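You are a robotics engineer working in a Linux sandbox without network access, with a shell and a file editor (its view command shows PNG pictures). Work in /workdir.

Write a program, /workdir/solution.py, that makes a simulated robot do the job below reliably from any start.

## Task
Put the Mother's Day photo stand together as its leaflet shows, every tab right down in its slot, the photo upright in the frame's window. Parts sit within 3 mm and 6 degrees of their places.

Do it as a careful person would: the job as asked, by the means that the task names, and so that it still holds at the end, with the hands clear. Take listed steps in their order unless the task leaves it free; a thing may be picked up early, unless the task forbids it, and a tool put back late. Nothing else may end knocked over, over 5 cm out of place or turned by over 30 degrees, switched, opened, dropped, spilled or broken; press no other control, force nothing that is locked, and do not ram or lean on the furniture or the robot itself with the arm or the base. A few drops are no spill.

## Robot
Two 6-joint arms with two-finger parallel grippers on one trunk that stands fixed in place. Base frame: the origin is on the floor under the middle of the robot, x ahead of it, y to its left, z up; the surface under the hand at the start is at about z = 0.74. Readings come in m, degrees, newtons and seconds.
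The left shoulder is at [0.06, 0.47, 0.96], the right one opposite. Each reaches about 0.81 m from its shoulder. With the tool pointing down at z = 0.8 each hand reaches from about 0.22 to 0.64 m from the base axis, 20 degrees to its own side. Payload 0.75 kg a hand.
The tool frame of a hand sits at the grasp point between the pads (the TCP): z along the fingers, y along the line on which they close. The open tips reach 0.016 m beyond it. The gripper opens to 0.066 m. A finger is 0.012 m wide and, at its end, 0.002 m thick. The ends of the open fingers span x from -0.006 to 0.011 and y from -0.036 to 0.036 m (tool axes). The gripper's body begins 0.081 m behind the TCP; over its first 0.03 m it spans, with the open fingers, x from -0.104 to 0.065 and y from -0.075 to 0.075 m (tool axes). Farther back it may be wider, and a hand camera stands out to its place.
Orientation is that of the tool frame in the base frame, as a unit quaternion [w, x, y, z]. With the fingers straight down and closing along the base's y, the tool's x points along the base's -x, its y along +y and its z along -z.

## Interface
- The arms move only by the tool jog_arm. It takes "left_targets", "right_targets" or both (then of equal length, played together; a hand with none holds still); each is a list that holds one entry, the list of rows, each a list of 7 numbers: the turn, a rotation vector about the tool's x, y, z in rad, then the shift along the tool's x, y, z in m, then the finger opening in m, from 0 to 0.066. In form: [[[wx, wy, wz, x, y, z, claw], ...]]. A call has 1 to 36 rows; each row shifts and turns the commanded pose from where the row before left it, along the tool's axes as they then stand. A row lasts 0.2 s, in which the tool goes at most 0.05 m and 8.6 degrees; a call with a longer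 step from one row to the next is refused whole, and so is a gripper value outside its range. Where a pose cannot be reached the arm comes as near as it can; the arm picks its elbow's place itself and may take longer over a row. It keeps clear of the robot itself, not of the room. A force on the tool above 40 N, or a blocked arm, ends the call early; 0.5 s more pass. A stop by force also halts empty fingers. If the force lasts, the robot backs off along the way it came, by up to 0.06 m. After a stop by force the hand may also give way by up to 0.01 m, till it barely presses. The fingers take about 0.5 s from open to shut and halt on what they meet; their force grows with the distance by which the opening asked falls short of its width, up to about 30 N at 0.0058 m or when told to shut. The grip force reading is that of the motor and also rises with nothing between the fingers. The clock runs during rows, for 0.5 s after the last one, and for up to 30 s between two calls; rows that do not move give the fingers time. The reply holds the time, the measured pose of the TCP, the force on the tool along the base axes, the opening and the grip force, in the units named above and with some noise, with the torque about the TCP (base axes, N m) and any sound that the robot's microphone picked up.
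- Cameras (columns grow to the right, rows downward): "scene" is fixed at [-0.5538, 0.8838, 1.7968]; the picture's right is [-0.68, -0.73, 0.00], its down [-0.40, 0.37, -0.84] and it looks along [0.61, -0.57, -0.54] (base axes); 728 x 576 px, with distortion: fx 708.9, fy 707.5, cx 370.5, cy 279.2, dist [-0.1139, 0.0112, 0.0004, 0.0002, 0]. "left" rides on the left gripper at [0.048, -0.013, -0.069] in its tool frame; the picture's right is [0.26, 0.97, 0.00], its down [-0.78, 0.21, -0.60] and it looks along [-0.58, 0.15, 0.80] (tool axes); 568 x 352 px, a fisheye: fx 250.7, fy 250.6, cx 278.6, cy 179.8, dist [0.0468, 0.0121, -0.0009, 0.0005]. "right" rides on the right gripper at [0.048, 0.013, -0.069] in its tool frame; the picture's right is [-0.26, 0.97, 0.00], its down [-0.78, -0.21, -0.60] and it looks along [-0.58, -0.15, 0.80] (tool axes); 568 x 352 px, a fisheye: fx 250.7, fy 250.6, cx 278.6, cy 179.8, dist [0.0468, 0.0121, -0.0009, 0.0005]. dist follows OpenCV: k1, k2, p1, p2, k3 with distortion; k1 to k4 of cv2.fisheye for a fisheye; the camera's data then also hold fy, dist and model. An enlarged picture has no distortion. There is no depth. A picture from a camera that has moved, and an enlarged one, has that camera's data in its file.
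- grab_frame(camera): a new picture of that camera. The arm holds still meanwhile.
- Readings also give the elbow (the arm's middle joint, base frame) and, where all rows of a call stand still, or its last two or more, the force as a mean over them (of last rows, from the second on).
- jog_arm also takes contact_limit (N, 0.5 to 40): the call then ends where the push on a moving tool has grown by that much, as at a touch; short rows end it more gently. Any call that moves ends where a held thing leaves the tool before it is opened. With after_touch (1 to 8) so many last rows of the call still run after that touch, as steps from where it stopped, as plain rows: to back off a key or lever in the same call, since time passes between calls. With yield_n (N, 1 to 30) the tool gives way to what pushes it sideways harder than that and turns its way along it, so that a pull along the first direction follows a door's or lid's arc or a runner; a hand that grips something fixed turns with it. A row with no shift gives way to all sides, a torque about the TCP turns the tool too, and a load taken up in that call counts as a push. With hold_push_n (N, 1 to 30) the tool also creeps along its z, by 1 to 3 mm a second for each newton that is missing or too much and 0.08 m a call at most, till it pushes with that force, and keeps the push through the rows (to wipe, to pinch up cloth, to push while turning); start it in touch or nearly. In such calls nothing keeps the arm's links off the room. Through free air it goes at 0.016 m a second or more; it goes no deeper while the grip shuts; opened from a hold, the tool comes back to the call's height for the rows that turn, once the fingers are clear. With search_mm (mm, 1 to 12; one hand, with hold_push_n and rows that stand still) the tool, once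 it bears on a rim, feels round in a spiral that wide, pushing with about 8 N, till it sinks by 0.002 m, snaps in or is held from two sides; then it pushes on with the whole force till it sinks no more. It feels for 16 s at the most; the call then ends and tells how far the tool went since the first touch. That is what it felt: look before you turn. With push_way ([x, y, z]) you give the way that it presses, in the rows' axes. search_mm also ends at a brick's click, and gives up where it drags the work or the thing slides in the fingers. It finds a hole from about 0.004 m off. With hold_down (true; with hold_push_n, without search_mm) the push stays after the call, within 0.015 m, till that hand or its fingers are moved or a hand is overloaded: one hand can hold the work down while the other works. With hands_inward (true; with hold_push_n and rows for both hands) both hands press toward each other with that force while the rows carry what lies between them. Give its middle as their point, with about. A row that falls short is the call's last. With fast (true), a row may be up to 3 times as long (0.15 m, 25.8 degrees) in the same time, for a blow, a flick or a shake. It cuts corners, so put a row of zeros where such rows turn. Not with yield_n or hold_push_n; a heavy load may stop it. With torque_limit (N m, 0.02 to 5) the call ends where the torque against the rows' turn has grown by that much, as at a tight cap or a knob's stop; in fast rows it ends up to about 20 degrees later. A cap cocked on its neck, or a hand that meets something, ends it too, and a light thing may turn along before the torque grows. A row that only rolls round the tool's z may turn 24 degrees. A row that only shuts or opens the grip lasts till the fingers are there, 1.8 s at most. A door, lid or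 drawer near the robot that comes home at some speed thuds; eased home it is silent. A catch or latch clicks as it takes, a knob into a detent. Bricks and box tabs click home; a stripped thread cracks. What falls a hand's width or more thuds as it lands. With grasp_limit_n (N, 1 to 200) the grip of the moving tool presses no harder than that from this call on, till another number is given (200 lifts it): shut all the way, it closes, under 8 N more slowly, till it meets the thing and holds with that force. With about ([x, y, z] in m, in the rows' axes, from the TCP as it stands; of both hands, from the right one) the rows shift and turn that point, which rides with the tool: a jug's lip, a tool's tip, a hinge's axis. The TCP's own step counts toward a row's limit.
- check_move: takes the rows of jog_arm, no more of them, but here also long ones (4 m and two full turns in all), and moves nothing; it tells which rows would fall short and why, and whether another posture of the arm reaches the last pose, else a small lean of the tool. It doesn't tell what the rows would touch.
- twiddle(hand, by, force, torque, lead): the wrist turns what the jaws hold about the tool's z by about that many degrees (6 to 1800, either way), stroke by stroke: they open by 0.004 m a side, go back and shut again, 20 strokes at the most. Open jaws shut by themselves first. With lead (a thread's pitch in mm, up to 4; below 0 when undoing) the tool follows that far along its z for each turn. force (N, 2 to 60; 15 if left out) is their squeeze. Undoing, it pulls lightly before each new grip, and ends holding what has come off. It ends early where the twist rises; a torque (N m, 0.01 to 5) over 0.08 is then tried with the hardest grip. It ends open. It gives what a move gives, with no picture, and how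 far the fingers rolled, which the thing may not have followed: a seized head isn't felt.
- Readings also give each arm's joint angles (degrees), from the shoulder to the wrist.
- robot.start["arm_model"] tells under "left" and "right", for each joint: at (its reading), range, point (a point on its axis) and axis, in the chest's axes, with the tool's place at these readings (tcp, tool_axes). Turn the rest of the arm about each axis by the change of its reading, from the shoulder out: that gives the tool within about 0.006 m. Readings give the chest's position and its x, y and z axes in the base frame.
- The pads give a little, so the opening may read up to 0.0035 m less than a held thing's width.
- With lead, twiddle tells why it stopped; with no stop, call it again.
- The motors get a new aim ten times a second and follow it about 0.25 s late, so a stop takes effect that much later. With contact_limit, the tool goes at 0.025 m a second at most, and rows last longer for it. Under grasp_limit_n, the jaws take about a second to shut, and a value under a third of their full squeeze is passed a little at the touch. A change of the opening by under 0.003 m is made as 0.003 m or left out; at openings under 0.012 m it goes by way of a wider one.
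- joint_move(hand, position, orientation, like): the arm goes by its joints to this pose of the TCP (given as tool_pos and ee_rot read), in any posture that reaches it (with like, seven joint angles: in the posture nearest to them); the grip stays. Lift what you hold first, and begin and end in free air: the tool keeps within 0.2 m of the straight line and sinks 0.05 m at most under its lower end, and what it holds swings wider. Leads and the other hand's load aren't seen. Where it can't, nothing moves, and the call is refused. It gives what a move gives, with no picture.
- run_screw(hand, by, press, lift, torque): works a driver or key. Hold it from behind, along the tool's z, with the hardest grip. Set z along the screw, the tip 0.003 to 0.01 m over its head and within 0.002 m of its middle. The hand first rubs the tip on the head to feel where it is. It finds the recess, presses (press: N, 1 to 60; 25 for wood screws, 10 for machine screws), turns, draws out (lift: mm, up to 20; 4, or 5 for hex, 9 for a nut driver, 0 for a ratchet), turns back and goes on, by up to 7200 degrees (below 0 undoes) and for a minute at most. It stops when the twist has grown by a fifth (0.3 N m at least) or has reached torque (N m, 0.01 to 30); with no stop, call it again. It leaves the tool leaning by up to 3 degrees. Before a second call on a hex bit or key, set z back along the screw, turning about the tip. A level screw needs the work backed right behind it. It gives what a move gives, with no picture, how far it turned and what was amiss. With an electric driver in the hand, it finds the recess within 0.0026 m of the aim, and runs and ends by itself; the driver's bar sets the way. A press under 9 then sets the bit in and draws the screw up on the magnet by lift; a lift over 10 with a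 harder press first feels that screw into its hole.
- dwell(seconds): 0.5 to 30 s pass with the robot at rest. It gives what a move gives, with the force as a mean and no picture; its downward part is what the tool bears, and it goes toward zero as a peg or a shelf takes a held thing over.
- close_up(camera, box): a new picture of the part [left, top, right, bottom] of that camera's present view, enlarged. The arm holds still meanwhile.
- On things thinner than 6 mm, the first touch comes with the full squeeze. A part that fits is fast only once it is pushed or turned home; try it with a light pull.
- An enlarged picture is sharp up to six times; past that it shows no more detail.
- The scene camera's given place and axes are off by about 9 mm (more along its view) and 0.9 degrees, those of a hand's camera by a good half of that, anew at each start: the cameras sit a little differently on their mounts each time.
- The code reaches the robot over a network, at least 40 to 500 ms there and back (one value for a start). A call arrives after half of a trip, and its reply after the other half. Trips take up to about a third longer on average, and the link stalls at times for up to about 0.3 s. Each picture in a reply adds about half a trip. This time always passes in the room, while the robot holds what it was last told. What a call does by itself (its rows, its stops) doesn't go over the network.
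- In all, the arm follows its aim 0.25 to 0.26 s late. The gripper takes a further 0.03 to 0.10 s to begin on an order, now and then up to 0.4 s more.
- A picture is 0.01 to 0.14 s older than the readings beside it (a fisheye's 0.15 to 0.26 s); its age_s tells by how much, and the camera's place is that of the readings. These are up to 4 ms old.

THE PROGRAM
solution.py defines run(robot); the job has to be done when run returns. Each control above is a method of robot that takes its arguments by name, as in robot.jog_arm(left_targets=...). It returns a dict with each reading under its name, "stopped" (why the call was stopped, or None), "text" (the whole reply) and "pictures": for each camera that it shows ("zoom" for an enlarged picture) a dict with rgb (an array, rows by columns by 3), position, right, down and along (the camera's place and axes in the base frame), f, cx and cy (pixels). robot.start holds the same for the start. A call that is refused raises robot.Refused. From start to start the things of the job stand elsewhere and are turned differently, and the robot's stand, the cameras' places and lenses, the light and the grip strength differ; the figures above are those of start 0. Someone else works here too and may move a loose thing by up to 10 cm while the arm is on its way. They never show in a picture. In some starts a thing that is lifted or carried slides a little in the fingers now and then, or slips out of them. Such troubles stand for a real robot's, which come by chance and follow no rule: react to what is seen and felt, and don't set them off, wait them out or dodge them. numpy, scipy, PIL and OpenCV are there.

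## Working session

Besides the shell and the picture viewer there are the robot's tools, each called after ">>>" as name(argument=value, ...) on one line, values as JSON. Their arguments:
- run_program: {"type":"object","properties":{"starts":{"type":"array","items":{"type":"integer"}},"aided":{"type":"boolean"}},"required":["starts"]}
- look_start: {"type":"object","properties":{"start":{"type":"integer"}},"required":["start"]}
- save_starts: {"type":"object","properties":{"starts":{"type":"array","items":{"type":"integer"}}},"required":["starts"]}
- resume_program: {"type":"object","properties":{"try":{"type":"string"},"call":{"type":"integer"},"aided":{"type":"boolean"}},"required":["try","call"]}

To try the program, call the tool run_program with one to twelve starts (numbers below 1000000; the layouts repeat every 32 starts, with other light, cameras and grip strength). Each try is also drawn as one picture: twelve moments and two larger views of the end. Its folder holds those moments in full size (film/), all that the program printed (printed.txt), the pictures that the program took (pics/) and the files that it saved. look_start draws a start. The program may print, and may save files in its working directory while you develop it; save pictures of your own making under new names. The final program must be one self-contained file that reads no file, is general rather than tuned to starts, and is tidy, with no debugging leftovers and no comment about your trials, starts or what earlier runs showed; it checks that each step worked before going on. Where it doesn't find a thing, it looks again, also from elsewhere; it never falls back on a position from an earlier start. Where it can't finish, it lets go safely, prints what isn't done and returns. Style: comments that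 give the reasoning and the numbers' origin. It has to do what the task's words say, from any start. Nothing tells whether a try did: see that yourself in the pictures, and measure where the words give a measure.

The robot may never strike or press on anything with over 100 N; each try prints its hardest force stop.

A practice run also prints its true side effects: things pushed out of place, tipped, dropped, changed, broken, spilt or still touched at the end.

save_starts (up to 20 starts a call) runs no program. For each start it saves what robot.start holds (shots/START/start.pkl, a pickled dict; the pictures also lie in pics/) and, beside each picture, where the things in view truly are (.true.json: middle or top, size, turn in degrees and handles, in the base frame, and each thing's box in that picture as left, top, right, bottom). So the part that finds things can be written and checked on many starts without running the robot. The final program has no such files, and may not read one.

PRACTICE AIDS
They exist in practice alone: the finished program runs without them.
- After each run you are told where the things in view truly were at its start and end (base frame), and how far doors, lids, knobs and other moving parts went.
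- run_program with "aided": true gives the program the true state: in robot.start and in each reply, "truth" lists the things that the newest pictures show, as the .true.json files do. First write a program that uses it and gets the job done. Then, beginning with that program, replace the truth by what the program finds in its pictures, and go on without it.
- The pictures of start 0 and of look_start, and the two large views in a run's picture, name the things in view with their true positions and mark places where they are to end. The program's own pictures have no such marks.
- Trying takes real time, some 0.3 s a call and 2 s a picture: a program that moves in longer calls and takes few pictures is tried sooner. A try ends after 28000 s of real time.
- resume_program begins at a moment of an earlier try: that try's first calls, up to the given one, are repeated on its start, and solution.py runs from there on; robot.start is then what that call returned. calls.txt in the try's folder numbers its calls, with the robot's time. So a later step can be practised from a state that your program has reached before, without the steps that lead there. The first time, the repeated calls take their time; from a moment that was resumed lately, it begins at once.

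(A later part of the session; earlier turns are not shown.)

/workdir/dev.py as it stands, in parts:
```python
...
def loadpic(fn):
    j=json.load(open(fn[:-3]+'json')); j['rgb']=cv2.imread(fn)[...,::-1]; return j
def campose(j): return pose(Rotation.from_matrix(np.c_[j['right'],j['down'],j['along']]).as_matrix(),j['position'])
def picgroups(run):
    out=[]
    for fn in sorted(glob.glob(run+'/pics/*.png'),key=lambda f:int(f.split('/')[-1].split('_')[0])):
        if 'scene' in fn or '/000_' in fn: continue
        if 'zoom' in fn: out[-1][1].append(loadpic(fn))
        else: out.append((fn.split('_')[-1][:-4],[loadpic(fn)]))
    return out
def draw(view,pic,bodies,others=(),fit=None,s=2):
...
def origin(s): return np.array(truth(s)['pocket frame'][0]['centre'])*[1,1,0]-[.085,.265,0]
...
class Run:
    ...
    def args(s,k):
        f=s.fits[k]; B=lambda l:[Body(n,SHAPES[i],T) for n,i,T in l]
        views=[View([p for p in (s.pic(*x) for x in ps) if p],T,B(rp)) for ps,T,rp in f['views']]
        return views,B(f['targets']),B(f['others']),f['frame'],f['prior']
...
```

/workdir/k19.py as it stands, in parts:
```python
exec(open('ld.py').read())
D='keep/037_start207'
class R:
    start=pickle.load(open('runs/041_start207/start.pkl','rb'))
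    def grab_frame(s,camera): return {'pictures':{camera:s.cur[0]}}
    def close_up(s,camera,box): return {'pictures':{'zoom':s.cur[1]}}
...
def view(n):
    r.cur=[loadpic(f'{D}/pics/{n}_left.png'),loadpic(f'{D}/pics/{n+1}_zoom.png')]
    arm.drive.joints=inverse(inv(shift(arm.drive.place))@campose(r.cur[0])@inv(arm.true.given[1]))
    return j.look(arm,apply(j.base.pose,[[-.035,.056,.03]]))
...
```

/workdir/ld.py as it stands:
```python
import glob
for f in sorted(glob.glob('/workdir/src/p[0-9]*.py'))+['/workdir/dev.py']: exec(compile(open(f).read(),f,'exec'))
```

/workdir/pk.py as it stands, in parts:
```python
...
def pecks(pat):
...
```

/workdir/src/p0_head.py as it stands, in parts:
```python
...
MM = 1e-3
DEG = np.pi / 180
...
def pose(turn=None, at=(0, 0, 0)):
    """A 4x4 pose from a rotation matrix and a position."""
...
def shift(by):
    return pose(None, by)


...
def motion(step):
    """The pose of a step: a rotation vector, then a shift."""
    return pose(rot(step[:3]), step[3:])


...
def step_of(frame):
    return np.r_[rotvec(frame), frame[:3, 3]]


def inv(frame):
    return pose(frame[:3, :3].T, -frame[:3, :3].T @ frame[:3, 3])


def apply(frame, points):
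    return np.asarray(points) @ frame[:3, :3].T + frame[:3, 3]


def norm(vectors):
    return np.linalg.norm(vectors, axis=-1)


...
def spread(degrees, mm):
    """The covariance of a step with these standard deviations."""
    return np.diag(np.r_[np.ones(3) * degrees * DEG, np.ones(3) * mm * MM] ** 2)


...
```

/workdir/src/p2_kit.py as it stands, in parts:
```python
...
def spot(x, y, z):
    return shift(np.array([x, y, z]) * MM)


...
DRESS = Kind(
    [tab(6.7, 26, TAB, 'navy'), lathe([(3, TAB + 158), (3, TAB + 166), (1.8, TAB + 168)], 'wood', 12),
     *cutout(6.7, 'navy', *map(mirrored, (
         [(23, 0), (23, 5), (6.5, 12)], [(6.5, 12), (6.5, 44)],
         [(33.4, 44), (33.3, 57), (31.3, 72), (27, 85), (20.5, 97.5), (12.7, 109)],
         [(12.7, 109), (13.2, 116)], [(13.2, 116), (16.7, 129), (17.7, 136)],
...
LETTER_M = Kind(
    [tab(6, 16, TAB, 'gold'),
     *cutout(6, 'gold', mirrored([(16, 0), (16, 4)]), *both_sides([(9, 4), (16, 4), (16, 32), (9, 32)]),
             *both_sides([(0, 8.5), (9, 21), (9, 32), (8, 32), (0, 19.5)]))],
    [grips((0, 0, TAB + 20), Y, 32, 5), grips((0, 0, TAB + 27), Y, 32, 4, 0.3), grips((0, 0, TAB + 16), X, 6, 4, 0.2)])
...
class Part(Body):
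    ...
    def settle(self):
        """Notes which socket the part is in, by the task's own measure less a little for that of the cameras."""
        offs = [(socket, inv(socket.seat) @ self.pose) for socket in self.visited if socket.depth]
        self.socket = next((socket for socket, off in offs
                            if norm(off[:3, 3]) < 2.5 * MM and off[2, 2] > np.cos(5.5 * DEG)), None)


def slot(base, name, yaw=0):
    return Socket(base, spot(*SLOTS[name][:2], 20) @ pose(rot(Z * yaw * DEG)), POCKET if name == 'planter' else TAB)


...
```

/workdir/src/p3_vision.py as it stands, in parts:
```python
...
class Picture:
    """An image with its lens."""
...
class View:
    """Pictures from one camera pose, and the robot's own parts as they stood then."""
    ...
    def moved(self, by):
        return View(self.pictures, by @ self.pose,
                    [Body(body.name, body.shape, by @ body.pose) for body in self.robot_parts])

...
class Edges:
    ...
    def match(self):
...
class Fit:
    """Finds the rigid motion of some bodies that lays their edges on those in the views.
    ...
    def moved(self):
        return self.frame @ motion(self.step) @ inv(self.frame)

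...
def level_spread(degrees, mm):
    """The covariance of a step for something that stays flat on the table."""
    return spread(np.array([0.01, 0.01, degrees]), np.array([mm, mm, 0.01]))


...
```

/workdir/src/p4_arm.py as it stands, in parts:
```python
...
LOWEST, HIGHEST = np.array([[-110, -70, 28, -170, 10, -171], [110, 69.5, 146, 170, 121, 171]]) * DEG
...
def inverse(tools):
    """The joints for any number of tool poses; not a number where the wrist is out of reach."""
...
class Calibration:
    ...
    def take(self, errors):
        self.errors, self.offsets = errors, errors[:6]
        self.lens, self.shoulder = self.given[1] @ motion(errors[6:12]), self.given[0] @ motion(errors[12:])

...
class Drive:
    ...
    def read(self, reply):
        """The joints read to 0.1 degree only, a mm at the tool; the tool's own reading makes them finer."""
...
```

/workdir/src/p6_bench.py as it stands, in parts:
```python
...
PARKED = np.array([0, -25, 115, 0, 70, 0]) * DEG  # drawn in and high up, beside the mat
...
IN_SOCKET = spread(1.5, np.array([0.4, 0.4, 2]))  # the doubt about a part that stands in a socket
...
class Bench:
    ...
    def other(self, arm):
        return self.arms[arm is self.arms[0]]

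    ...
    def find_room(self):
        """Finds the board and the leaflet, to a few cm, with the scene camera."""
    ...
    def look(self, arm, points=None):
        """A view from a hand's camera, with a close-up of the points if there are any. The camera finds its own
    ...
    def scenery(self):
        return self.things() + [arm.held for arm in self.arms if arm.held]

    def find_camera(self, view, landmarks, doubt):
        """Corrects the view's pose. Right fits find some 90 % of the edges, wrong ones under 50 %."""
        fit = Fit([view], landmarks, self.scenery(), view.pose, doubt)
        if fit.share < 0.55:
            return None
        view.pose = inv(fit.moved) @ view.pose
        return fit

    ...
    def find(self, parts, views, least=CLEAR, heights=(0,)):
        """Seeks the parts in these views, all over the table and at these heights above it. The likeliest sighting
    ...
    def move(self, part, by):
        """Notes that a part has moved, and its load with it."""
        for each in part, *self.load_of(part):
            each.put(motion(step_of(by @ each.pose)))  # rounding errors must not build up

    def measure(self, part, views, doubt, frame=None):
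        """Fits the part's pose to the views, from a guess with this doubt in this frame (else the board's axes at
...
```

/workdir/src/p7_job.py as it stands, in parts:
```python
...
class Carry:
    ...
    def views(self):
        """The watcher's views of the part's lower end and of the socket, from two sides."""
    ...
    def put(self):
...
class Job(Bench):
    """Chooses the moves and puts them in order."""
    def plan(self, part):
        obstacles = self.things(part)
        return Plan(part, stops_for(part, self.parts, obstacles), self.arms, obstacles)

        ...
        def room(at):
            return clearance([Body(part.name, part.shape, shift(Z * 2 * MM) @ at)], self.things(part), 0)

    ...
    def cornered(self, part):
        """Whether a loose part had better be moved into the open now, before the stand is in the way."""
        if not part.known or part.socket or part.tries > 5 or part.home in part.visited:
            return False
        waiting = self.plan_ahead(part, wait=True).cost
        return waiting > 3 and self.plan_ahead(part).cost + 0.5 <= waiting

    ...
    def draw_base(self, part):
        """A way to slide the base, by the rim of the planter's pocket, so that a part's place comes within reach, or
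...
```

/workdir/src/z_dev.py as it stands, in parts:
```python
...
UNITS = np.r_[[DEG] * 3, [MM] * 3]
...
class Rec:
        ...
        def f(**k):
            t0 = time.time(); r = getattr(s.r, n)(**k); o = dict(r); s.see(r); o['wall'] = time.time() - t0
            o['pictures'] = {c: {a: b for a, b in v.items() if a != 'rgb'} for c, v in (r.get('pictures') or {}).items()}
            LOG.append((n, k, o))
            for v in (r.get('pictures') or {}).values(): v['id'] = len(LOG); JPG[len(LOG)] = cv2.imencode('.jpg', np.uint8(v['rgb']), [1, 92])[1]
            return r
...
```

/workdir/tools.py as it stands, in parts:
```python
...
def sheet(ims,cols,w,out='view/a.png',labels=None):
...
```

```bash
cd /workdir; awk -F'[][]' '$2>=398 && $2<=466' runs/041_start207/notes.txt | cut -c1-150
```

```text
[401]    fit535 cam 0.93 42 [ 0.03 -0.03 -0.07  0.18  0.07  0.26]
[402] views [-96. 158. 112.] [-328.   36.  140.]
[402]    fit536 base 0.87 851 [-0.    0.    0.15  0.81  0.88  0.  ]
[402]    fit537 base 0.95 403 [-0.01  0.    0.   -0.01  0.11 -0.28]
[402]    fit538 base 0.98 273 [-0.    0.    0.01  0.27  1.39 -1.44]
[402]    fit539 base 0.95 276 [-0.    0.    0.    0.05  0.09 -0.11]
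[402]    fit540 base 1.00 202 [-0.    0.    0.01  0.01  0.   -0.05]
[402]    fit541 left letter M 0.99 355 [-0.01 -0.77  0.27 -1.8   0.24  5.23]
[402] seen True True [ 0.09  0.67 -0.53 -0.35 -0.61  6.05]
[402] room 12.63 [-0.01 -1.11  0.27]
[404] near [0.68 0.24 6.02] peck [ 0.23 -0.21  0.21  0.18  0.68 -1.73] [1.6 1.3 1.4]
[405]   sink [-0.09  0.01 -0.01  0.26  0.45 -3.75] [-5.4 -8.9  0.8]
[406]   sink [ 0.   -0.05  0.09  0.11  0.47 -6.85] [1.1 3.9 2.4]
[407]   sink [ -0.23   0.06   0.19  -0.11   0.01 -14.16] [-3.3 -5.1  2.7]
[407] IN left letter M 1
[411]    fit542 cam 0.93 42 [ 0.02 -0.02 -0.06  0.15  0.05  0.23]
[416]    fit543 cam 1.00 12 [ 0.   -0.01 -0.01 -0.05 -0.02  0.02]
[417] views [-329.   35.  140.] [  8. 139. 123.]
[417]    fit544 base 0.75 626 [ 0.    0.    0.29  1.06 -0.15  0.  ]
[417]    fit545 base 0.95 298 [-0.   -0.01  0.03  0.57  0.78 -2.24]
[417]    fit546 base 0.71 255 [-0.01  0.    0.02  1.29  1.43  0.36]
[417]    fit547 base 1.00 227 [-0.   -0.01  0.03  0.02  0.02 -0.06]
[417]    fit548 base 0.83 109 [-0.01  0.01  0.01  0.13  0.12  0.09]
[417]    fit549 left letter M 0.97 269 [-0.08  0.29 -0.4   0.05 -0.2  -0.1 ]
[417] seen True True [ -0.08   0.29  -0.4    0.05  -0.2  -13.1 ]
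[417] checkpoint 117.48
[417] ADVANCE left letter M 
[417] PLAN left letter M 2.28 [('left', 0.032, array([ 0.38,  0.  , -0.92]))]
[425]    fit550 cam 0.95 84 [-0.05  0.06  0.01  0.2  -0.01 -0.07]
[425]    fit551 left letter M 0.93 43 [-0.77 -2.02  0.12 -0.13  0.04  0.01]
[428] pick [-0.02  0.16  0.08 -0.96 -0.03 -0.04]
[429] shut 31.00 32.00 31.90 
[430] BACK OUT the left arm stopped: stopped in row 5 (left hand): the held thing left the tool; the commanded pose is now the measured one
[433] TROUBLE the left arm stopped: stopped in row 5 (left hand): the held thing left the tool; the commanded pose is now the measured one
[433] checkpoint 118.63
[438]    fit552 cam 0.95 100 [-0.03  0.02  0.    0.19 -0.08  0.07]
[441]    fit553 cam 0.88 111 [ 0.05  0.01  0.04  0.08 -0.28 -0.26]
[444]    fit554 cam 0.67 24 [ 0.   -0.   -0.01  0.04  0.08 -0.18]
[445]    fit555 base 0.76 607 [ 0.    0.   -0.3  -1.38 -0.13  0.  ]
[445]    fit556 base 0.97 68 [-0.   -0.    0.    1.21  0.57 -0.65]
[445]    fit557 base 0.86 213 [-0.01  0.   -0.02  0.09  1.88  0.88]
[445]    fit558 base 0.97 196 [-0.01  0.   -0.   -0.02  0.07 -0.17]
[445]    fit559 strut 0.76 236 [-0.64 -0.45 -1.06  0.06  0.3  -0.28]
[445]    fit560 frame 0.85 434 [-0.11  0.24  0.15 -0.4  -0.8  -0.61]
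[445]    fit561 photo 0.00 0 [0. 0. 0. 0. 0. 0.]
[445]    fit562 heart crest 0.74 400 [-0.2   0.21 -0.05  0.32 -0.41 -0.8 ]
[445]    fit563 dress form 0.82 919 [ 0.02 -0.09  0.09  0.2  -0.55 -1.52]
[445]    fit564 hat 0.65 495 [ 1.63  0.82 -0.13 -0.31  0.13 -0.99]
[445]    fit565 letter O 0.71 125 [-0.06  0.15 -0.02 -0.02  0.01  0.12]
[445] INSPECT []
[445] ADVANCE left letter M 
[449]    fit566 cam 0.82 82 [-0.02 -0.    0.02  0.02  0.15 -0.23]
[453]    fit567 cam 0.76 83 [-0.01 -0.02  0.07 -0.02  0.12 -0.18]
[456]    fit568 cam 0.84 62 [ 0.01 -0.02  0.05 -0.17 -0.02 -0.1 ]
[457]    fit569 base 0.93 899 [-0.   -0.    0.26  0.1   0.57 -0.  ]
[457]    fit570 base 0.95 316 [ 0.02 -0.01  0.04 -0.09  0.15  0.21]
[457]    fit571 base 0.91 292 [ 0.   -0.02  0.02  0.16  0.38 -0.47]
[457]    fit572 base 0.95 155 [ 0.   -0.    0.    0.29 -0.3   0.23]
[457]    fit573 left letter M 0.96 715 [ 0.01 -0.15  0.67  0.01 -0.11  0.01]
[457]    fit574 left letter M 0.96 712 [-0.   -0.13  0.67  0.01 -0.11 -5.99]
[457]    fit575 left letter M 0.42 739 [ 0.31 -0.91  0.63  0.29 -0.01 -0.33]
[457]    fit576 left letter M 0.96 716 [-0.01  0.01  0.01 -0.   -0.01  0.  ]
[457] PLAN left letter M 2.87 [('left', 0.032, array([ 0.61,  0.  , -0.79]))]
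[462]    fit577 cam 0.88 147 [-0.    0.03 -0.02  0.18 -0.26 -0.  ]
[462]    fit578 left letter M 0.99 72 [ 0.21  0.11 -0.19 -0.    0.01  0.02]
[465] pick [ 0.17  0.35 -0.2   0.61 -0.12  0.12]
[466] shut 30.70 32.00 31.70 
```

```bash
cd /workdir; cat > k20.py <<'E'
exec(open('k19.py').read().split("O,M=")[0])
O,M=j.parts[7:9]; so=slot(j.base,'right'); M.visited.append(so); O.visited.append(O.home)
for p,s in (O,O.home),(M,so): p.put(s.seat); p.settle()
print([ (d,round(float((M.put(shift(Y*d*MM)@so.seat),j.plan(M).cost)[1]),1)) for d in (0.5,1,1.25,1.5,2)]); M.put(so.seat)
_fi=Fit.__init__; FS=[]
def fi(s,*a,**k): _fi(s,*a,**k); FS.append(s); print('  ',s.targets[0].name,round(s.share,2),s.count,s.step/UNITS,[(len(e.hit),round(float(e.hit.mean()),2)) for e in s.edges] if s.count>=8 else '')
Fit.__init__=fi
print(step_of(j.base.pose)/UNITS)
V=[view(n) for n in (464,469)]; ims=[draw(f.views[0].moved(f.moved),f.views[0].pictures[0],None,fit=f) for f in FS]
j.measure(j.base,V,level_spread(1.5,3)); f=FS[-1]; ims+=[draw(v,p,None,fit=f) for v in V for p in v.pictures]
for v in V: j.find_camera(v,[j.base],spread(.03,2))
sheet(ims,3,560)
E
export OMP_NUM_THREADS=1; python3 k20.py
```

```text
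[(0.5, 2.4), (1, 2.7), (1.25, 2.9), (1.5, 3.1), (2, 3.7)]
[  0.01  -0.    -0.34  -1.07  -0.45 749.01]
   mat 0.86 65 [ 0.04 -0.   -0.1   0.3   0.24  0.49] [(65, 0.86)]
   mat 0.88 26 [ 0.02  0.02  0.01  0.04 -0.06 -0.02] [(26, 0.88)]
   base 0.68 627 [-0.    0.   -0.33  2.48 -4.65  0.  ] [(92, 0.82), (268, 0.91), (75, 0.27), (192, 0.44)]
   base 0.95 322 [-0.    0.02 -0.02  4.32 -1.31 -3.62] [(78, 0.94), (244, 0.95)]
   base 0.87 231 [-0.    0.03  0.01 -1.72  2.68 -5.51] [(67, 0.96), (164, 0.83)]
```

View /workdir/view/a.png

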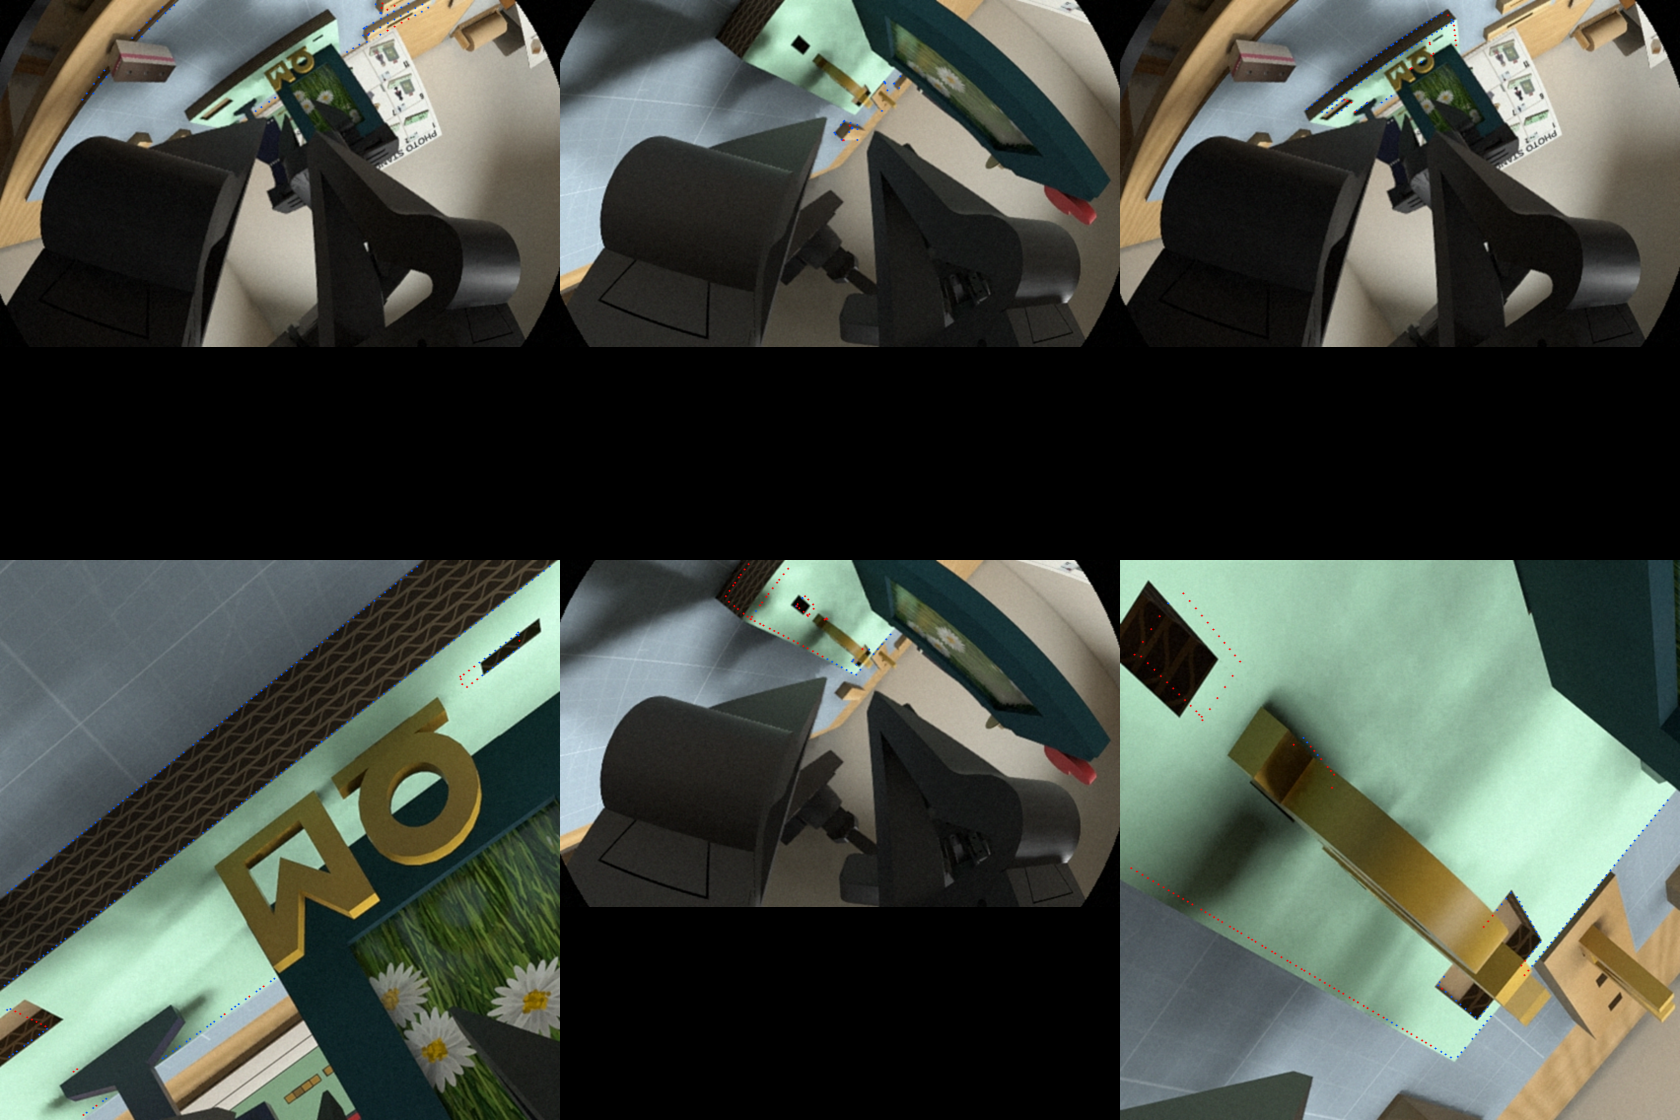

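```bash
cd /workdir; cat > k21.py <<'E'
exec(open('k19.py').read().split("O,M=")[0])
O,M=j.parts[7:9]; so=slot(j.base,'right'); M.visited.append(so); O.visited.append(O.home)
j.move(j.base,spot(1,0.3,749)@inv(j.base.pose))
for p,s in (O,O.home),(M,so): p.put(s.seat); p.settle()
V0=[view(n) for n in (464,469)]; P0=[p.pose for p in j.parts]; rng=np.random.default_rng(0)
for i in range(24):
    for p,T in zip(j.parts,P0): p.put(T)
    M.settle()
    V=[View(v.pictures,shift(rng.normal(0,1.2*MM,3))@v.pose,v.robot_parts) for v in V0]
    a=j.measure(j.base,V,level_spread(1.5,3)); b=[bool(j.find_camera(v,[j.base],spread(.03,2))) for v in V]
    close=[View(v.pictures[1:],v.pose,v.robot_parts) for v in V]; [j.find_camera(v,[j.base],spread(.03,.3)) for v in close]
    c=j.measure(M,close,IN_SOCKET); off=step_of(inv(so.seat)@M.pose)/UNITS; M.settle()
    if np.abs(off).max()>.6 or not(c and all(b)): print(i,a,(step_of(j.base.pose)/UNITS)[2:5],b,c,off,bool(M.socket),round(j.plan(M).cost,1))
E
export OMP_NUM_THREADS=1; python3 k21.py; sed -n 250,300p src/p3_vision.py
```

```text
0 True [-0.36  3.34 -7.67] [True, True] False [0. 0. 0. 0. 0. 0.] True 2.3
1 True [-0.3   1.83 -6.13] [True, True] False [0. 0. 0. 0. 0. 0.] True 2.3
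4 True [-0.37  1.24 -6.77] [True, True] False [ 0.  0.  0.  0. -0.  0.] True 2.3
8 True [-0.32  4.72 -8.85] [True, True] False [ 0.  0.  0.  0. -0.  0.] True 2.3
11 True [-0.35  5.11 -0.69] [True, False] True [-0.18 -0.48 -0.34 -0.01  0.04  0.08] True 2.2
12 False [0.  1.  0.3] [True, True] True [-0.11 -0.42  0.65  0.2   0.13 -0.15] True 2.2
18 True [-0.3  -2.11 -6.37] [True, True] False [0. 0. 0. 0. 0. 0.] True 2.3
23 True [-0.27  0.54 -6.55] [True, True] False [ 0.  0.  0.  0. -0.  0.] True 2.3
        root = np.linalg.cholesky(self.prior)
        sway = np.vstack(slopes) @ root
        strength, axes = np.linalg.eigh(sway.T @ sway / len(sway))
        draws = random.normal(size=(2500, 6))
        draws[0] = 0
        for width in np.geomspace(max(np.sqrt(strength.sum()) / 3.5, 1.5), 1.2, 7):
            total = 0
            for edges, slope in zip(self.edges, slopes):
                gaps = np.subtract.outer(*[np.arange(edges.score.shape[1])] * 2)
                near = np.exp(-gaps ** 2 * 2 / width ** 2)
                table = np.pad((edges.score[::stride] ** 4 @ near) ** 0.25, ((0, 0), (1, 1)))
                index = (draws @ (slope @ root).T + edges.reach + 1.5).clip(0, table.shape[1] - 1).astype(int)
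                total = total + table[np.arange(len(slope)), index].sum(1)
            best = draws[np.argsort((draws ** 2).sum(1) * 0.004 - total / len(sway))[:30]]
            scatter = np.minimum(0.5 * width / np.sqrt(strength + 1e-9), 0.5)
            draws = np.r_[best, best.repeat(25, 0) + random.normal(size=(750, 6)) * scatter @ axes.T]
        self.step = root @ best[0]

    def refine(self, width):
        """One Gauss-Newton step toward the nearest good edge of each point."""
        info, pull, self.found = np.zeros((6, 6)), np.zeros(6), 0.0
        for edges in self.edges:
            shifts, slope = self.slopes(edges)
            misses = edges.offset - shifts[:, None]
            scale = max(edges.picture.focal[0] / 500, 1)  # the shapes are no finer in a close-up
            weights = edges.score / (1 + (misses / (width * scale)) ** 2) ** 2
            pick = np.arange(len(shifts)), weights.argmax(1)
            edges.miss, edges.weight = misses[pick], weights[pick]
            edges.hit = (np.abs(edges.miss) < 1.2 * scale) & (edges.score[pick] > 0.15)
            # Neighbouring points err alike, so each counts as good to a pixel only.
            info += slope.T * edges.weight @ slope / scale ** 2
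            pull += slope.T @ (edges.weight * edges.miss) / scale ** 2
            self.found += edges.hit.sum()
        stiffness = np.linalg.inv(self.prior)
        self.step = self.step + np.linalg.solve(info + stiffness, pull - stiffness @ self.step)
        self.info, self.share = info, self.found / self.count


class Evidence:
    """For each pixel of a picture, how much better each paint explains it than the known bodies do."""

    def __init__(self, view, picture, bodies):
        self.view, self.picture, self.maps = view, picture, {}
        pixels = picture.grid(4)
        depth, paint = (found.reshape(pixels.shape[:2]) for found in view.cast(picture, pixels, bodies)[:2])
        self.depth = np.where(picture.shows(pixels), depth, 0)
        self.tones = tone(cv2.GaussianBlur(picture.rgb, None, 0.6)) - picture.tint
        self.known = np.full(self.tones.shape[:2], 99, np.float32)
        for index in np.unique(paint):  # near a border, the paint of either side will do
            near = cv2.resize(cv2.dilate(np.uint8(paint == index), np.ones((3, 3))), tuple(picture.size)) > 0
            self.known[near] = np.minimum(self.known[near], mismatch(self.tones[near], index) if index else -1)
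```

```bash
cd /workdir; cat > k22.py <<'E'
exec(open('ld.py').read())
def note(*a): pass
G=picgroups('keep/037_start207'); print(''.join(s[0].upper() if len(p)==1 else s[0] for s,p in G))
class R:
    start=pickle.load(open('runs/041_start207/start.pkl','rb'))
    def grab_frame(s,camera): return {'pictures':{camera:s.cur[0]}}
    def close_up(s,camera,box): return {'pictures':{'zoom':s.cur[1]}}
r=R(); r.start['pictures']['scene']=loadpic('keep/037_start207/pics/000_scene.png'); j=Job(r); j.find_room(); print([(b.name,b.pose[:3,3]) for b in j.room[3:]])
def view(i):
    side,r.cur=G[i]; arm=j.arms[side=='right']
    if i>1: j.other(arm).drive.joints=PARKED
    arm.drive.joints=inverse(inv(shift(arm.drive.place))@campose(r.cur[0])@inv(arm.true.given[1]))
    v=j.look(arm)
    if len(r.cur)>1: v.pictures.append(Picture(r.cur[1])); v.pictures[1].tint=v.pictures[0].tint
    return v
j.find([p for p in j.parts if not p.known],[view(i) for i in range(18)])
for p in j.parts:
    if not p.socket: print(p.name,p.known,p.middle+origin(207))
starts=[i for i in range(18,len(G)) if len(G[i][1])==1]+[len(G)-21]; print(starts)
for part,a,b in zip(j.parts[1:],starts,starts[1:]):
    so=part.home if part.kind is not LETTER_M else slot(j.base,'right'); view(a); part.known=False; part.socket=None; part.visited.append(so)
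    n=b-a-1-3*(part.kind is DRESS)
    for i in range(a+1,a+1+n,2):
        last=i==a+n-1
        if last: part.known=True; part.put(so.seat); part.settle()
        V=[view(i),view(i+1)]; ok=[j.measure(j.base,V,level_spread(1.5,3))]
        if so.host is not j.base: j.measure(so.host,V,spread(1,.4))
        ok+=[bool(j.find_camera(v,[so.host],spread(.03,2))) for v in V]
        close=[View(v.pictures[1:],v.pose,v.robot_parts) for v in V]; [j.find_camera(v,[so.host],spread(.03,.3)) for v in close]
        if last: print(part.name,ok,(step_of(j.base.pose)/UNITS)[2:5],j.measure(part,close,IN_SOCKET),step_of(inv(so.seat)@part.pose)/UNITS); part.settle()
    for i in range(a+1+n,b): view(i)
print(j.plan(part).cost)
for p in j.parts[1:9]: print(p.name,step_of(inv(p.socket.seat)@p.pose)/UNITS)
for a in j.arms: print(a.true.errors[:6]/DEG,a.true.errors[12:]/UNITS)
E
export OMP_NUM_THREADS=1; timeout 550 python3 k22.py
```

```text
LRLLLLLLLLRRRRRRRRrrrrrrRllllllllllllllLrrrrLrrrrlLrrrrrrRlllllllRllllllRllllRllllrrrrrrrrrrrrrrrrrrrrr
[('leaflet', array([0.18, 0.07, 0.74]))]
hat True [0.4  0.06 0.76]
planter True [ 0.3  -0.07  0.76]
first short rose True [ 0.59 -0.13  0.76]
second short rose True [ 0.63 -0.3   0.75]
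tall rose True [ 0.64 -0.23  0.75]
[24, 39, 44, 50, 57, 65, 72, 77, 82]
strut [True, True, True] [ 0.01  0.54 -1.39] True [-0.37 -0.26 -0.41  0.31  0.09 -0.16]
frame [True, True, True] [-0.31  0.56 -1.03] True [-0.06 -0.11  0.23  0.19  0.12 -0.16]
heart crest [True, True, True] [ 0.02  0.44 -1.62] True [-0.16  0.7  -0.25 -0.19  1.35 -0.02]
dress form [True, True, True] [ 0.11  0.55 -0.69] True [-0.12  0.01  0.24  0.05  0.01 -0.43]
hat [True, True, True] [-0.02  0.14 -1.67] True [ 1.28  0.66 -0.    0.54 -0.3   0.15]
letter O [True, True, True] [-0.18  1.07 -0.47] True [ 0.    0.05 -0.22  0.21  0.09 -0.04]
left letter M [True, True, True] [-0.71  1.6  -0.04] True [-0.16 -0.29  0.02  0.28  0.   -0.14]
2.182993086583582
strut [-0.37 -0.26 -0.41  0.31  0.09 -0.16]
frame [-0.03 -0.25 -0.07  0.5   0.12 -0.01]Traceback (most recent call last):
  File "/workdir/k22.py", line 33, in <module>
    for p in j.parts[1:9]: print(p.name,step_of(inv(p.socket.seat)@p.pose)/UNITS)
                                                    ^^^^^^^^^^^^^
AttributeError: 'NoneType' object has no attribute 'seat'
```

```bash
cd /workdir; cat > k21.py <<'E'
exec(open('k19.py').read().split("O,M=")[0])
O,M=j.parts[7:9]; so=slot(j.base,'right'); M.visited.append(so); O.visited.append(O.home)
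j.move(j.base,spot(1,0.3,749)@inv(j.base.pose))
for p,s in (O,O.home),(M,so): p.put(s.seat); p.settle()
V0=[view(n) for n in (464,469)]; P0=[p.pose for p in j.parts]; rng=np.random.default_rng(1)
for i in range(70):
    for p,T in zip(j.parts,P0): p.put(T)
    M.settle()
    V=[View(v.pictures,shift(rng.normal(0,1.2*MM,3))@v.pose,v.robot_parts) for v in V0]
    a=j.measure(j.base,V,level_spread(1.5,3)); b=[j.find_camera(v,[j.base],spread(.03,2)) for v in V]
    close=[View(v.pictures[1:],v.pose,v.robot_parts) for v in V]; [j.find_camera(v,[j.base],spread(.03,.3)) for v in close]
    f=Fit(close,[M],j.scenery(),shift(M.pose[:3,3]),IN_SOCKET,spacing=5); M.put(f.moved@M.pose)
    off=step_of(inv(so.seat)@M.pose)/UNITS; M.settle()
    if f.share<.9: print(i,(step_of(j.base.pose)/UNITS)[2:5],[x and round(float(x.share),2) for x in b],round(f.share,2),off,bool(M.socket),round(j.plan(M).cost,1))
E
export OMP_NUM_THREADS=1; timeout 550 python3 k21.py
```

```text
0 [-0.34  2.93 -6.59] [0.86, 0.69] 0.41 [-0.62 -0.18  0.19  0.2   0.24 -0.17] True 2.6
1 [-0.53  1.72 -8.1 ] [0.86, 0.79] 0.39 [-0.4  -0.03  0.26  0.22 -0.01 -0.18] True 2.4
5 [-0.17  3.39 -8.15] [0.87, 0.81] 0.38 [-0.65 -0.28 -0.13  0.17  0.23 -0.16] True 2.6
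15 [-0.26  2.76  8.69] [0.86, 0.84] 0.4 [-0.23 -0.38  0.17  0.16  0.21 -0.17] True 2.3
41 [ 0.03 -0.39 -5.19] [0.88, 0.82] 0.4 [-0.69 -0.59 -0.15  0.01  0.2  -0.04] True 2.5
45 [-0.33 -4.33  0.28] [0.95, None] 0.81 [-0.08  0.11  0.11  0.19  0.11 -0.2 ] True 2.3
61 [-0.28  3.75  5.33] [0.87, 0.86] 0.43 [-0.24 -0.4   0.09  0.2   0.14 -0.12] True 2.3
69 [-0.4   2.24 -4.82] [0.87, 0.88] 0.42 [-0.14 -0.21  0.27  0.11  0.07 -0.06] True 2.3
```

```bash
cd /workdir; sed -n '/^class Shape/,$p' src/p1_shapes.py; awk '$1>=419 {printf "%s %s %s; ", $1,$2,substr($4,1,1)}' keep/037_start207/calls.txt
```

```text
class Shape:
    """A union of solids less some holes. `marks` are points along all edges, `pitch` mm apart, and `margin`
    is how many mm other things should keep off the shape."""

    def __init__(self, *parts, pitch=1.5, margin=0):
        self.pitch, self.margin = pitch * MM, margin * MM
        self.solids = [part for part in parts if part.paint >= 0]
        parts = self.solids + [part for part in parts if part.paint < 0]
        self.planes = np.vstack([part.planes for part in parts])
        self.first = np.cumsum([0] + [len(part.planes) for part in parts])
        self.paints = np.array([solid.paint for solid in self.solids])
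        self.corners = np.vstack([solid.points for solid in self.solids])
        self.low, self.high = self.corners.min(0), self.corners.max(0)
        marks = []
        for start, end, *normals in (edge for part in parts for edge in part.edges):
            count = int(np.ceil(norm(end - start) / self.pitch))
            marks += [(start + (end - start) * (i + 0.5) / count, unit(end - start), *normals)
                      for i in range(count)]
        self.marks = np.array(marks)

    def cast(self, origin, rays):
        """Distance, paint and surface normal where each ray first meets the shape."""
        slope = rays @ self.planes[:, :3].T + 1e-12
        meet = -(self.planes[:, :3] @ origin + self.planes[:, 3]) / slope
        enter = np.maximum.reduceat(np.where(slope < 0, meet, -9), self.first[:-1], axis=1)
        leave = np.minimum.reduceat(np.where(slope > 0, meet, 9), self.first[:-1], axis=1)
        count = len(self.solids)
        depth = enter[:, :count]
        for hole in range(count, enter.shape[1]):
            inside = (enter[:, [hole]] - 1e-6 < depth) & (depth < leave[:, [hole]])
            depth = np.where(inside, leave[:, [hole]], depth)
        depth = np.where((depth > 0) & (depth < leave[:, :count] - 1e-6), depth, 9)
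        nearest = depth.min(1)
        face = np.abs(meet - nearest[:, None]).argmin(1)
        facing = -np.sign(slope[np.arange(len(rays)), face])
        return nearest, self.paints[depth.argmin(1)], self.planes[face, :3] * facing[:, None]

    def distance(self, points):
        """A lower bound of each point's distance from the solids."""
        count = len(self.solids)
        planes = self.planes[:self.first[count]]
        return np.maximum.reduceat(points @ planes[:, :3].T + planes[:, 3], self.first[:count], axis=1).min(1)

    def skin(self):
        """Points spread evenly over the surface, two pitches apart, with their normals and paints."""
        points, normals, paints = [], [], []
        for solid in self.solids:
            first, sides = solid.triangles[:, 0], solid.triangles[:, 1:] - solid.triangles[:, :1]
            area = np.cumsum(norm(np.cross(sides[:, 0], sides[:, 1]))) / 2 / (2 * self.pitch) ** 2
            face = np.searchsorted(area, np.arange(0.5, area[-1]))
            share = np.outer(np.arange(len(face)) + 0.5, (0.7549, 0.5698)) % 1  # fills a square evenly
            share = np.where(share.sum(1, keepdims=True) > 1, 1 - share, share)
            points.append(first[face] + (share[..., None] * sides[face]).sum(1))
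            normals.append(solid.normals[face])
            paints += [solid.paint] * len(face)
        points, normals = np.vstack(points), np.vstack(normals)
        outer = self.distance(points + normals * 1e-5) > 0
        return points[outer], normals[outer], np.array(paints)[outer]

    def dots(self):
        """The points by which the shape's distance from others is judged."""
        points = np.r_[self.corners, self.marks[:, 0], self.skin[0]]
        return points[np.unique(points // (2 * self.pitch), axis=0, return_index=True)[1]]


class Body:
    """A shape at a pose in the board's frame."""

    def __init__(self, name, shape, at):
        self.name, self.shape = name, shape
        self.put(at)

    def put(self, at):
        self.pose, corners = at, apply(at, self.shape.corners)
        self.low, self.high = corners.min(0) - self.shape.margin, corners.max(0) + self.shape.margin


def clearance(movers, obstacles, most=0.015):
    """The least gap between two sets of bodies beyond their margins, or `most` if it is wider than that."""
    lows, highs = (np.array([getattr(body, end) for body in obstacles]) for end in ('low', 'high'))
    for mover in movers:
        for index in np.flatnonzero(np.maximum(lows - mover.high, mover.low - highs).max(1) < most):
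            shape = obstacles[index].shape
            margin = mover.shape.margin + shape.margin
            dots = apply(inv(obstacles[index].pose) @ mover.pose, mover.shape.dots)
            outside = np.maximum(shape.low - dots, dots - shape.high).clip(0)
            outside = np.sqrt(outside ** 2 @ np.ones(3))
            near = outside <= max(most + margin, 0)
            if near.any():
                gaps = np.maximum(shape.distance(dots[near]), np.where(outside > 0, outside, -9)[near])
                most = min(most, gaps.min() - margin)
    return most


def cast(bodies, origin, rays):
    """Distance (9 for none), paint, normal and body index of what each ray meets."""
    depth, paint = np.full(len(rays), 9.0), np.zeros(len(rays), int)
    normal, owner = np.zeros((len(rays), 3)), np.full(len(rays), -1)
    for index, body in enumerate(bodies):
        start, local = apply(inv(body.pose), origin), rays @ body.pose[:3, :3] + 1e-12
        low, high = (body.shape.low - start) / local, (body.shape.high - start) / local
        enter = np.maximum(np.minimum(low, high).max(1), 0)
        near = np.flatnonzero((enter < np.maximum(low, high).min(1)) & (enter < depth))
        if len(near):
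            far, paints, normals = body.shape.cast(start, local[near])
            front = far < depth[near]
            hit = near[front]
            depth[hit], paint[hit], owner[hit] = far[front], paints[front], index
            normal[hit] = normals[front] @ body.pose[:3, :3].T
    return depth, paint, normal, owner

419 1230.0 g; 420 1230.3 c; 421 1241.7 j; 422 1245.7 j; 423 1247.9 j; 424 1248.1 g; 425 1248.4 c; 426 1253.1 j; 427 1253.3 g; 428 1253.6 c; 429 1261.3 j; 430 1261.5 g; 431 1261.9 c; 432 1271.8 j; 433 1272.0 g; 434 1272.3 c; 435 1280.4 j; 436 1281.3 j; 437 1281.5 g; 438 1281.8 c; 439 1288.3 j; 440 1288.5 g; 441 1288.8 c; 442 1295.7 j; 443 1295.8 g; 444 1296.2 c; 445 1300.7 j; 446 1300.9 g; 447 1301.2 c; 448 1305.7 j; 449 1305.9 g; 450 1306.2 c; 451 1314.4 j; 452 1314.5 g; 453 1314.9 c; 454 1323.0 j; 455 1325.5 j; 456 1325.7 g; 457 1326.0 c; 458 1330.3 j; 459 1330.5 g; 460 1330.9 c; 461 1337.2 j; 462 1337.3 g; 463 1337.7 c; 464 1344.5 j; 465 1344.6 g; 466 1344.9 c; 467 1353.1 j; 468 1356.0 j; 469 1356.2 g; 470 1356.5 c; 471 1366.2 j; 472 1366.4 g; 473 1366.8 c; 474 1372.5 j; 475 1372.6 g; 476 1373.0 c; 477 1381.1 j; 478 1383.4 j; 479 1383.6 g; 480 1383.9 c; 481 1394.0 j; 482 1394.2 g; 483 1394.6 c; 484 1402.8 j; 485 1403.0 g; 486 1403.3 c; 487 1411.5 j; 488 1414.4 j; 489 1414.5 g; 490 1414.9 c; 491 1427.2 j; 492 1428.8 j; 
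```

```bash
cd /workdir; cat > k23.py <<'E'
exec(open('k22.py').read().split("print(j.plan(part).cost)")[0].replace("if last: print","if last: 0 and print").replace("; part.settle()\n    for i in range(a+1+n","; j.measure(part,close,IN_SOCKET); part.settle()\n    for i in range(a+1+n"))
ph=j.parts[3]; ph.put(ph.home.seat); ph.known=True; ph.settle()
O,M=j.parts[7:9]
def T(f):
    t=time.process_time(); r=f(); return r,round(time.process_time()-t,2)
def report(n): print(n,T(lambda:j.plan(M).cost),T(lambda:j.draw_base(M)),T(lambda:[j.cornered(p) for p in j.parts[9:]]))
report('nominal'); M0=M.pose
for st in (0,0,0,0,2.4,0),(0,0,0,0,0,-2.4),(-2,0,0,0,0,0),(-3,0,0,0,0,0),(-4,0,0,0,0,0),(4,0,0,0,0,0),(0,5,0,0,0,0),(0,0,5,0,0,0),(0,0,-5,0,0,0):
    M.put(M0@motion(np.array(st)*UNITS)); print(st,T(lambda:j.plan(M).cost))
M.put(M0@motion(np.array((-3,0,0,0,2,0))*UNITS)); report('H1'); M.put(M0)
j.arms[0].true.take(np.r_[np.ones(6)*1.5,np.zeros(12)]); report('H2')
E
export OMP_NUM_THREADS=1; timeout 550 python3 k23.py | tail -n 12
```

```text
nominal (np.float64(2.182993086583582), 0.07) (<__main__.Slide object at 0x7fbb0024d160>, 2.55) ([False, np.False_, np.False_, np.False_, np.True_], 1.18)
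(0, 0, 0, 0, 2.4, 0) (np.float64(inf), 0.02)
(0, 0, 0, 0, 0, -2.4) (np.float64(2.7672448498491677), 0.07)
(-2, 0, 0, 0, 0, 0) (np.float64(3.320823516349048), 0.06)
(-3, 0, 0, 0, 0, 0) (np.float64(inf), 0.03)
(-4, 0, 0, 0, 0, 0) (np.float64(inf), 0.02)
(4, 0, 0, 0, 0, 0) (np.float64(1.9525329265756763), 0.13)
(0, 5, 0, 0, 0, 0) (np.float64(2.681938250159677), 0.06)
(0, 0, 5, 0, 0, 0) (np.float64(2.1542676537201695), 0.1)
(0, 0, -5, 0, 0, 0) (np.float64(2.7566776428541155), 0.06)
H1 (np.float64(inf), 0.02) (None, 2.11) ([False, np.False_, np.False_, np.False_, np.True_], 1.12)
H2 (np.float64(inf), 0.01) (<__main__.Slide object at 0x7fbb1476ca50>, 1.87) ([False, np.False_, np.False_, np.False_, np.True_], 1.14)
```

```bash
cd /workdir; cat > k24.py <<'E'
exec(open('ld.py').read())
import re
rows=[]
for d in sorted(glob.glob('runs/03[0-6]_*'))+['runs/041_start207']:
    if not os.path.exists(d+'/log.pkl'): continue
    log,_,moves=pickle.load(open(d+'/log.pkl','rb')); mv={m['call']:m for m in moves}; pecks=[]
    for l in open(d+'/notes.txt'):
        m=re.match(r'\[(\d+)\] (near|IN (.*) (\d+)|PLAN)',l)
        if not m: continue
        if m[2]=='near': pecks.append(mv.get(int(m[1])) or mv.get(int(m[1])-1))
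        elif m[2]=='PLAN': pecks=[]
        else:
            q=np.array([p['q'] for p in pecks if p]); room=np.minimum(q-LOWEST,HIGHEST-q).min(0)/DEG
            rows.append((room.min(),room.argmin(),q[:,2].min()/DEG,int(m[4]),m[3],d[5:]))
print(len(rows))
for r in sorted(rows)[:22]: print('%.1f j%d elbow %.0f pecks %d %s %s'%r)
e=np.array([r[2:4] for r in rows])
for a,b in (0,35),(35,40),(40,45),(45,55),(55,70),(70,180):
    k=(e[:,0]>a)&(e[:,0]<=b); print(a,b,k.sum(),e[k,1].mean().round(2),e[k,1].max())
E
export OMP_NUM_THREADS=1; timeout 550 python3 k24.py; python3 -c "
import pickle; s=pickle.load(open('/workdir/shots/0/start.pkl','rb')); m=s['arm_model']['right']; print([j['range'] for j in (m['joints'] if 'joints' in m else m.values()) if isinstance(j,dict)])"
```

```text
761
-0.9 j2 elbow 27 pecks 20 frame 036_start150
-0.6 j1 elbow 30 pecks 6 letter O 032_start43
0.5 j2 elbow 28 pecks 1 heart crest 030_start22
1.0 j1 elbow 36 pecks 11 letter O 031_start15
1.1 j2 elbow 29 pecks 9 photo 035_start118
1.4 j5 elbow 114 pecks 1 tall rose 041_start207
1.4 j5 elbow 114 pecks 1 tall rose 033_start47
1.4 j2 elbow 29 pecks 4 hat 032_start50
1.8 j1 elbow 34 pecks 2 strut 030_start23
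1.9 j1 elbow 35 pecks 1 left letter M 032_start38
2.1 j1 elbow 39 pecks 1 left letter M 032_start44
2.2 j1 elbow 36 pecks 2 strut 035_start119
2.3 j1 elbow 39 pecks 1 letter O 031_start1
2.5 j1 elbow 32 pecks 1 frame 035_start118
2.6 j2 elbow 31 pecks 1 photo 036_start118
2.7 j1 elbow 36 pecks 3 strut 036_start131
2.7 j2 elbow 31 pecks 1 photo 030_start22
2.8 j2 elbow 31 pecks 2 letter O 033_start48
3.0 j1 elbow 40 pecks 2 letter O 030_start23
3.0 j1 elbow 40 pecks 1 strut 032_start88
3.3 j1 elbow 33 pecks 2 frame 036_start118
3.5 j1 elbow 39 pecks 5 strut 033_start36
0 35 17 3.71 20.0
35 40 36 3.0 11.0
40 45 50 2.46 12.0
45 55 151 2.21 14.0
55 70 201 1.87 12.0
70 180 306 1.59 9.0
[]
```

```bash
cd /workdir; cat > k25.py <<'E'
exec(open('ld.py').read())
import sys
for n in sys.argv[1:]:
    r=Run(n); O=origin(int(n.split('.')[1])); out=[]
    if len(glob.glob(r.dir+'/pics/*.png'))<100: print(n,'no pics'); continue
    for k,f in enumerate(r.fits):
        if f['targets'][0][0]=='base' and len(f['views'])==2:
            tr=[t for l in r.log[max(f['call']-6,0):f['call']] for t in l[2].get('truth') or [] if t['name']=='slotted base']
            if not tr: continue
            V,T,others,frame,prior=r.args(k); base=T[0]
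            guests=[b for b in others if b.name in('strut','frame','dress form','letter O','left letter M','right letter M','planter') and abs(apply(inv(base.pose),b.pose[:3,3])[:2]/(.05,.12)).max()<1 and b.pose[2,3]<.764]
            if not guests: continue
            g=Fit(V,T+guests,others,frame,prior,spacing=5); c=np.array(tr[-1]['centre'])-O
            e=[((frame@motion(s)@inv(frame)@base.pose)[:2,3]-c[:2])/MM for s in (f['step'],g.step)]
            out.append((k,f['share'],g.share,*e[0],*e[1]))
    out=np.array(out); print(n,len(out))
    for s,e in (1,slice(3,5)),(2,slice(5,7)):
        ok=out[:,s]>.55; d=norm(out[ok,e]); print('  share',out[:,s].mean().round(2),'unseen',(~ok).sum(),'err',np.percentile(d,[50,90,100]))
E
export OMP_NUM_THREADS=1; (timeout 550 python3 k25.py 41.207 36.101 36.106 36.111 > /tmp/a1 2>&1 & timeout 550 python3 k25.py 36.112 36.118 36.122 36.131 > /tmp/a2 2>&1; wait); cat /tmp/a1 /tmp/a2; python3 -c "
import pickle; s=pickle.load(open('/workdir/shots/0/start.pkl','rb')); print(str(s['arm_model']['right'])[:700])"
```

```text
41.207 38
  share 0.81 unseen 2 err [0.94 3.32 4.12]
  share 0.8 unseen 0 err [0.68 1.52 3.12]
36.101 38
  share 0.86 unseen 0 err [0.72 1.59 4.65]
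  share 0.76 unseen 0 err [0.67 1.41 2.18]
36.106 30
  share 0.88 unseen 0 err [0.64 1.27 1.71]
  share 0.78 unseen 1 err [0.53 1.11 3.79]
36.111 44
  share 0.85 unseen 1 err [0.61 1.22 3.38]
  share 0.78 unseen 1 err [0.57 1.11 1.39]
36.112 37
  share 0.82 unseen 1 err [0.67 2.25 3.49]
  share 0.77 unseen 0 err [0.48 1.39 1.68]
36.118 44
  share 0.8 unseen 4 err [0.73 1.64 2.8 ]
  share 0.74 unseen 2 err [0.7  1.34 3.5 ]
36.122 49
  share 0.81 unseen 2 err [0.72 2.26 4.33]
  share 0.76 unseen 1 err [0.52 1.33 2.84]
36.131 39
  share 0.8 unseen 2 err [0.71 1.16 4.33]
  share 0.76 unseen 1 err [0.72 1.24 1.99]
{'at': [33.21, 4.38, 0.0, 88.42, -0.1, 88.05, 33.1], 'range': [[-175.0, 175.0], [-104.0, 70.0], [0.0, 0.0], [2.0, 178.0], [-175.0, 175.0], [-105.0, 126.0], [-175.0, 175.0]], 'point': [[0.06, -0.47, -0.0481], [0.06, -0.47, 0.0], [0.06, -0.47, 0.0], [0.1288, -0.4249, 0.2946], [0.296, -0.3155, 0.2848], [0.3795, -0.2608, 0.2799], [0.3783, -0.2618, 0.1752]], 'axis': [[0.0, 0.0, 1.0], [-0.5477, 0.8367, 0.0], [0.0, 0.0, 0.0], [-0.5477, 0.8367, 0.0], [0.8357, 0.5471, -0.0489], [-0.5478, 0.8366, -0.0017], [-0.0115, -0.0096, -0.9999]], 'slides': [False, False, False, False, False, False, False], 'tcp': [0.3773, -0.2627, 0.0802], 'tool_axes': [[-0.9999, -0.0012, 0.0107], [-0.0013, 1.0, -0.0096], [-0.01
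```

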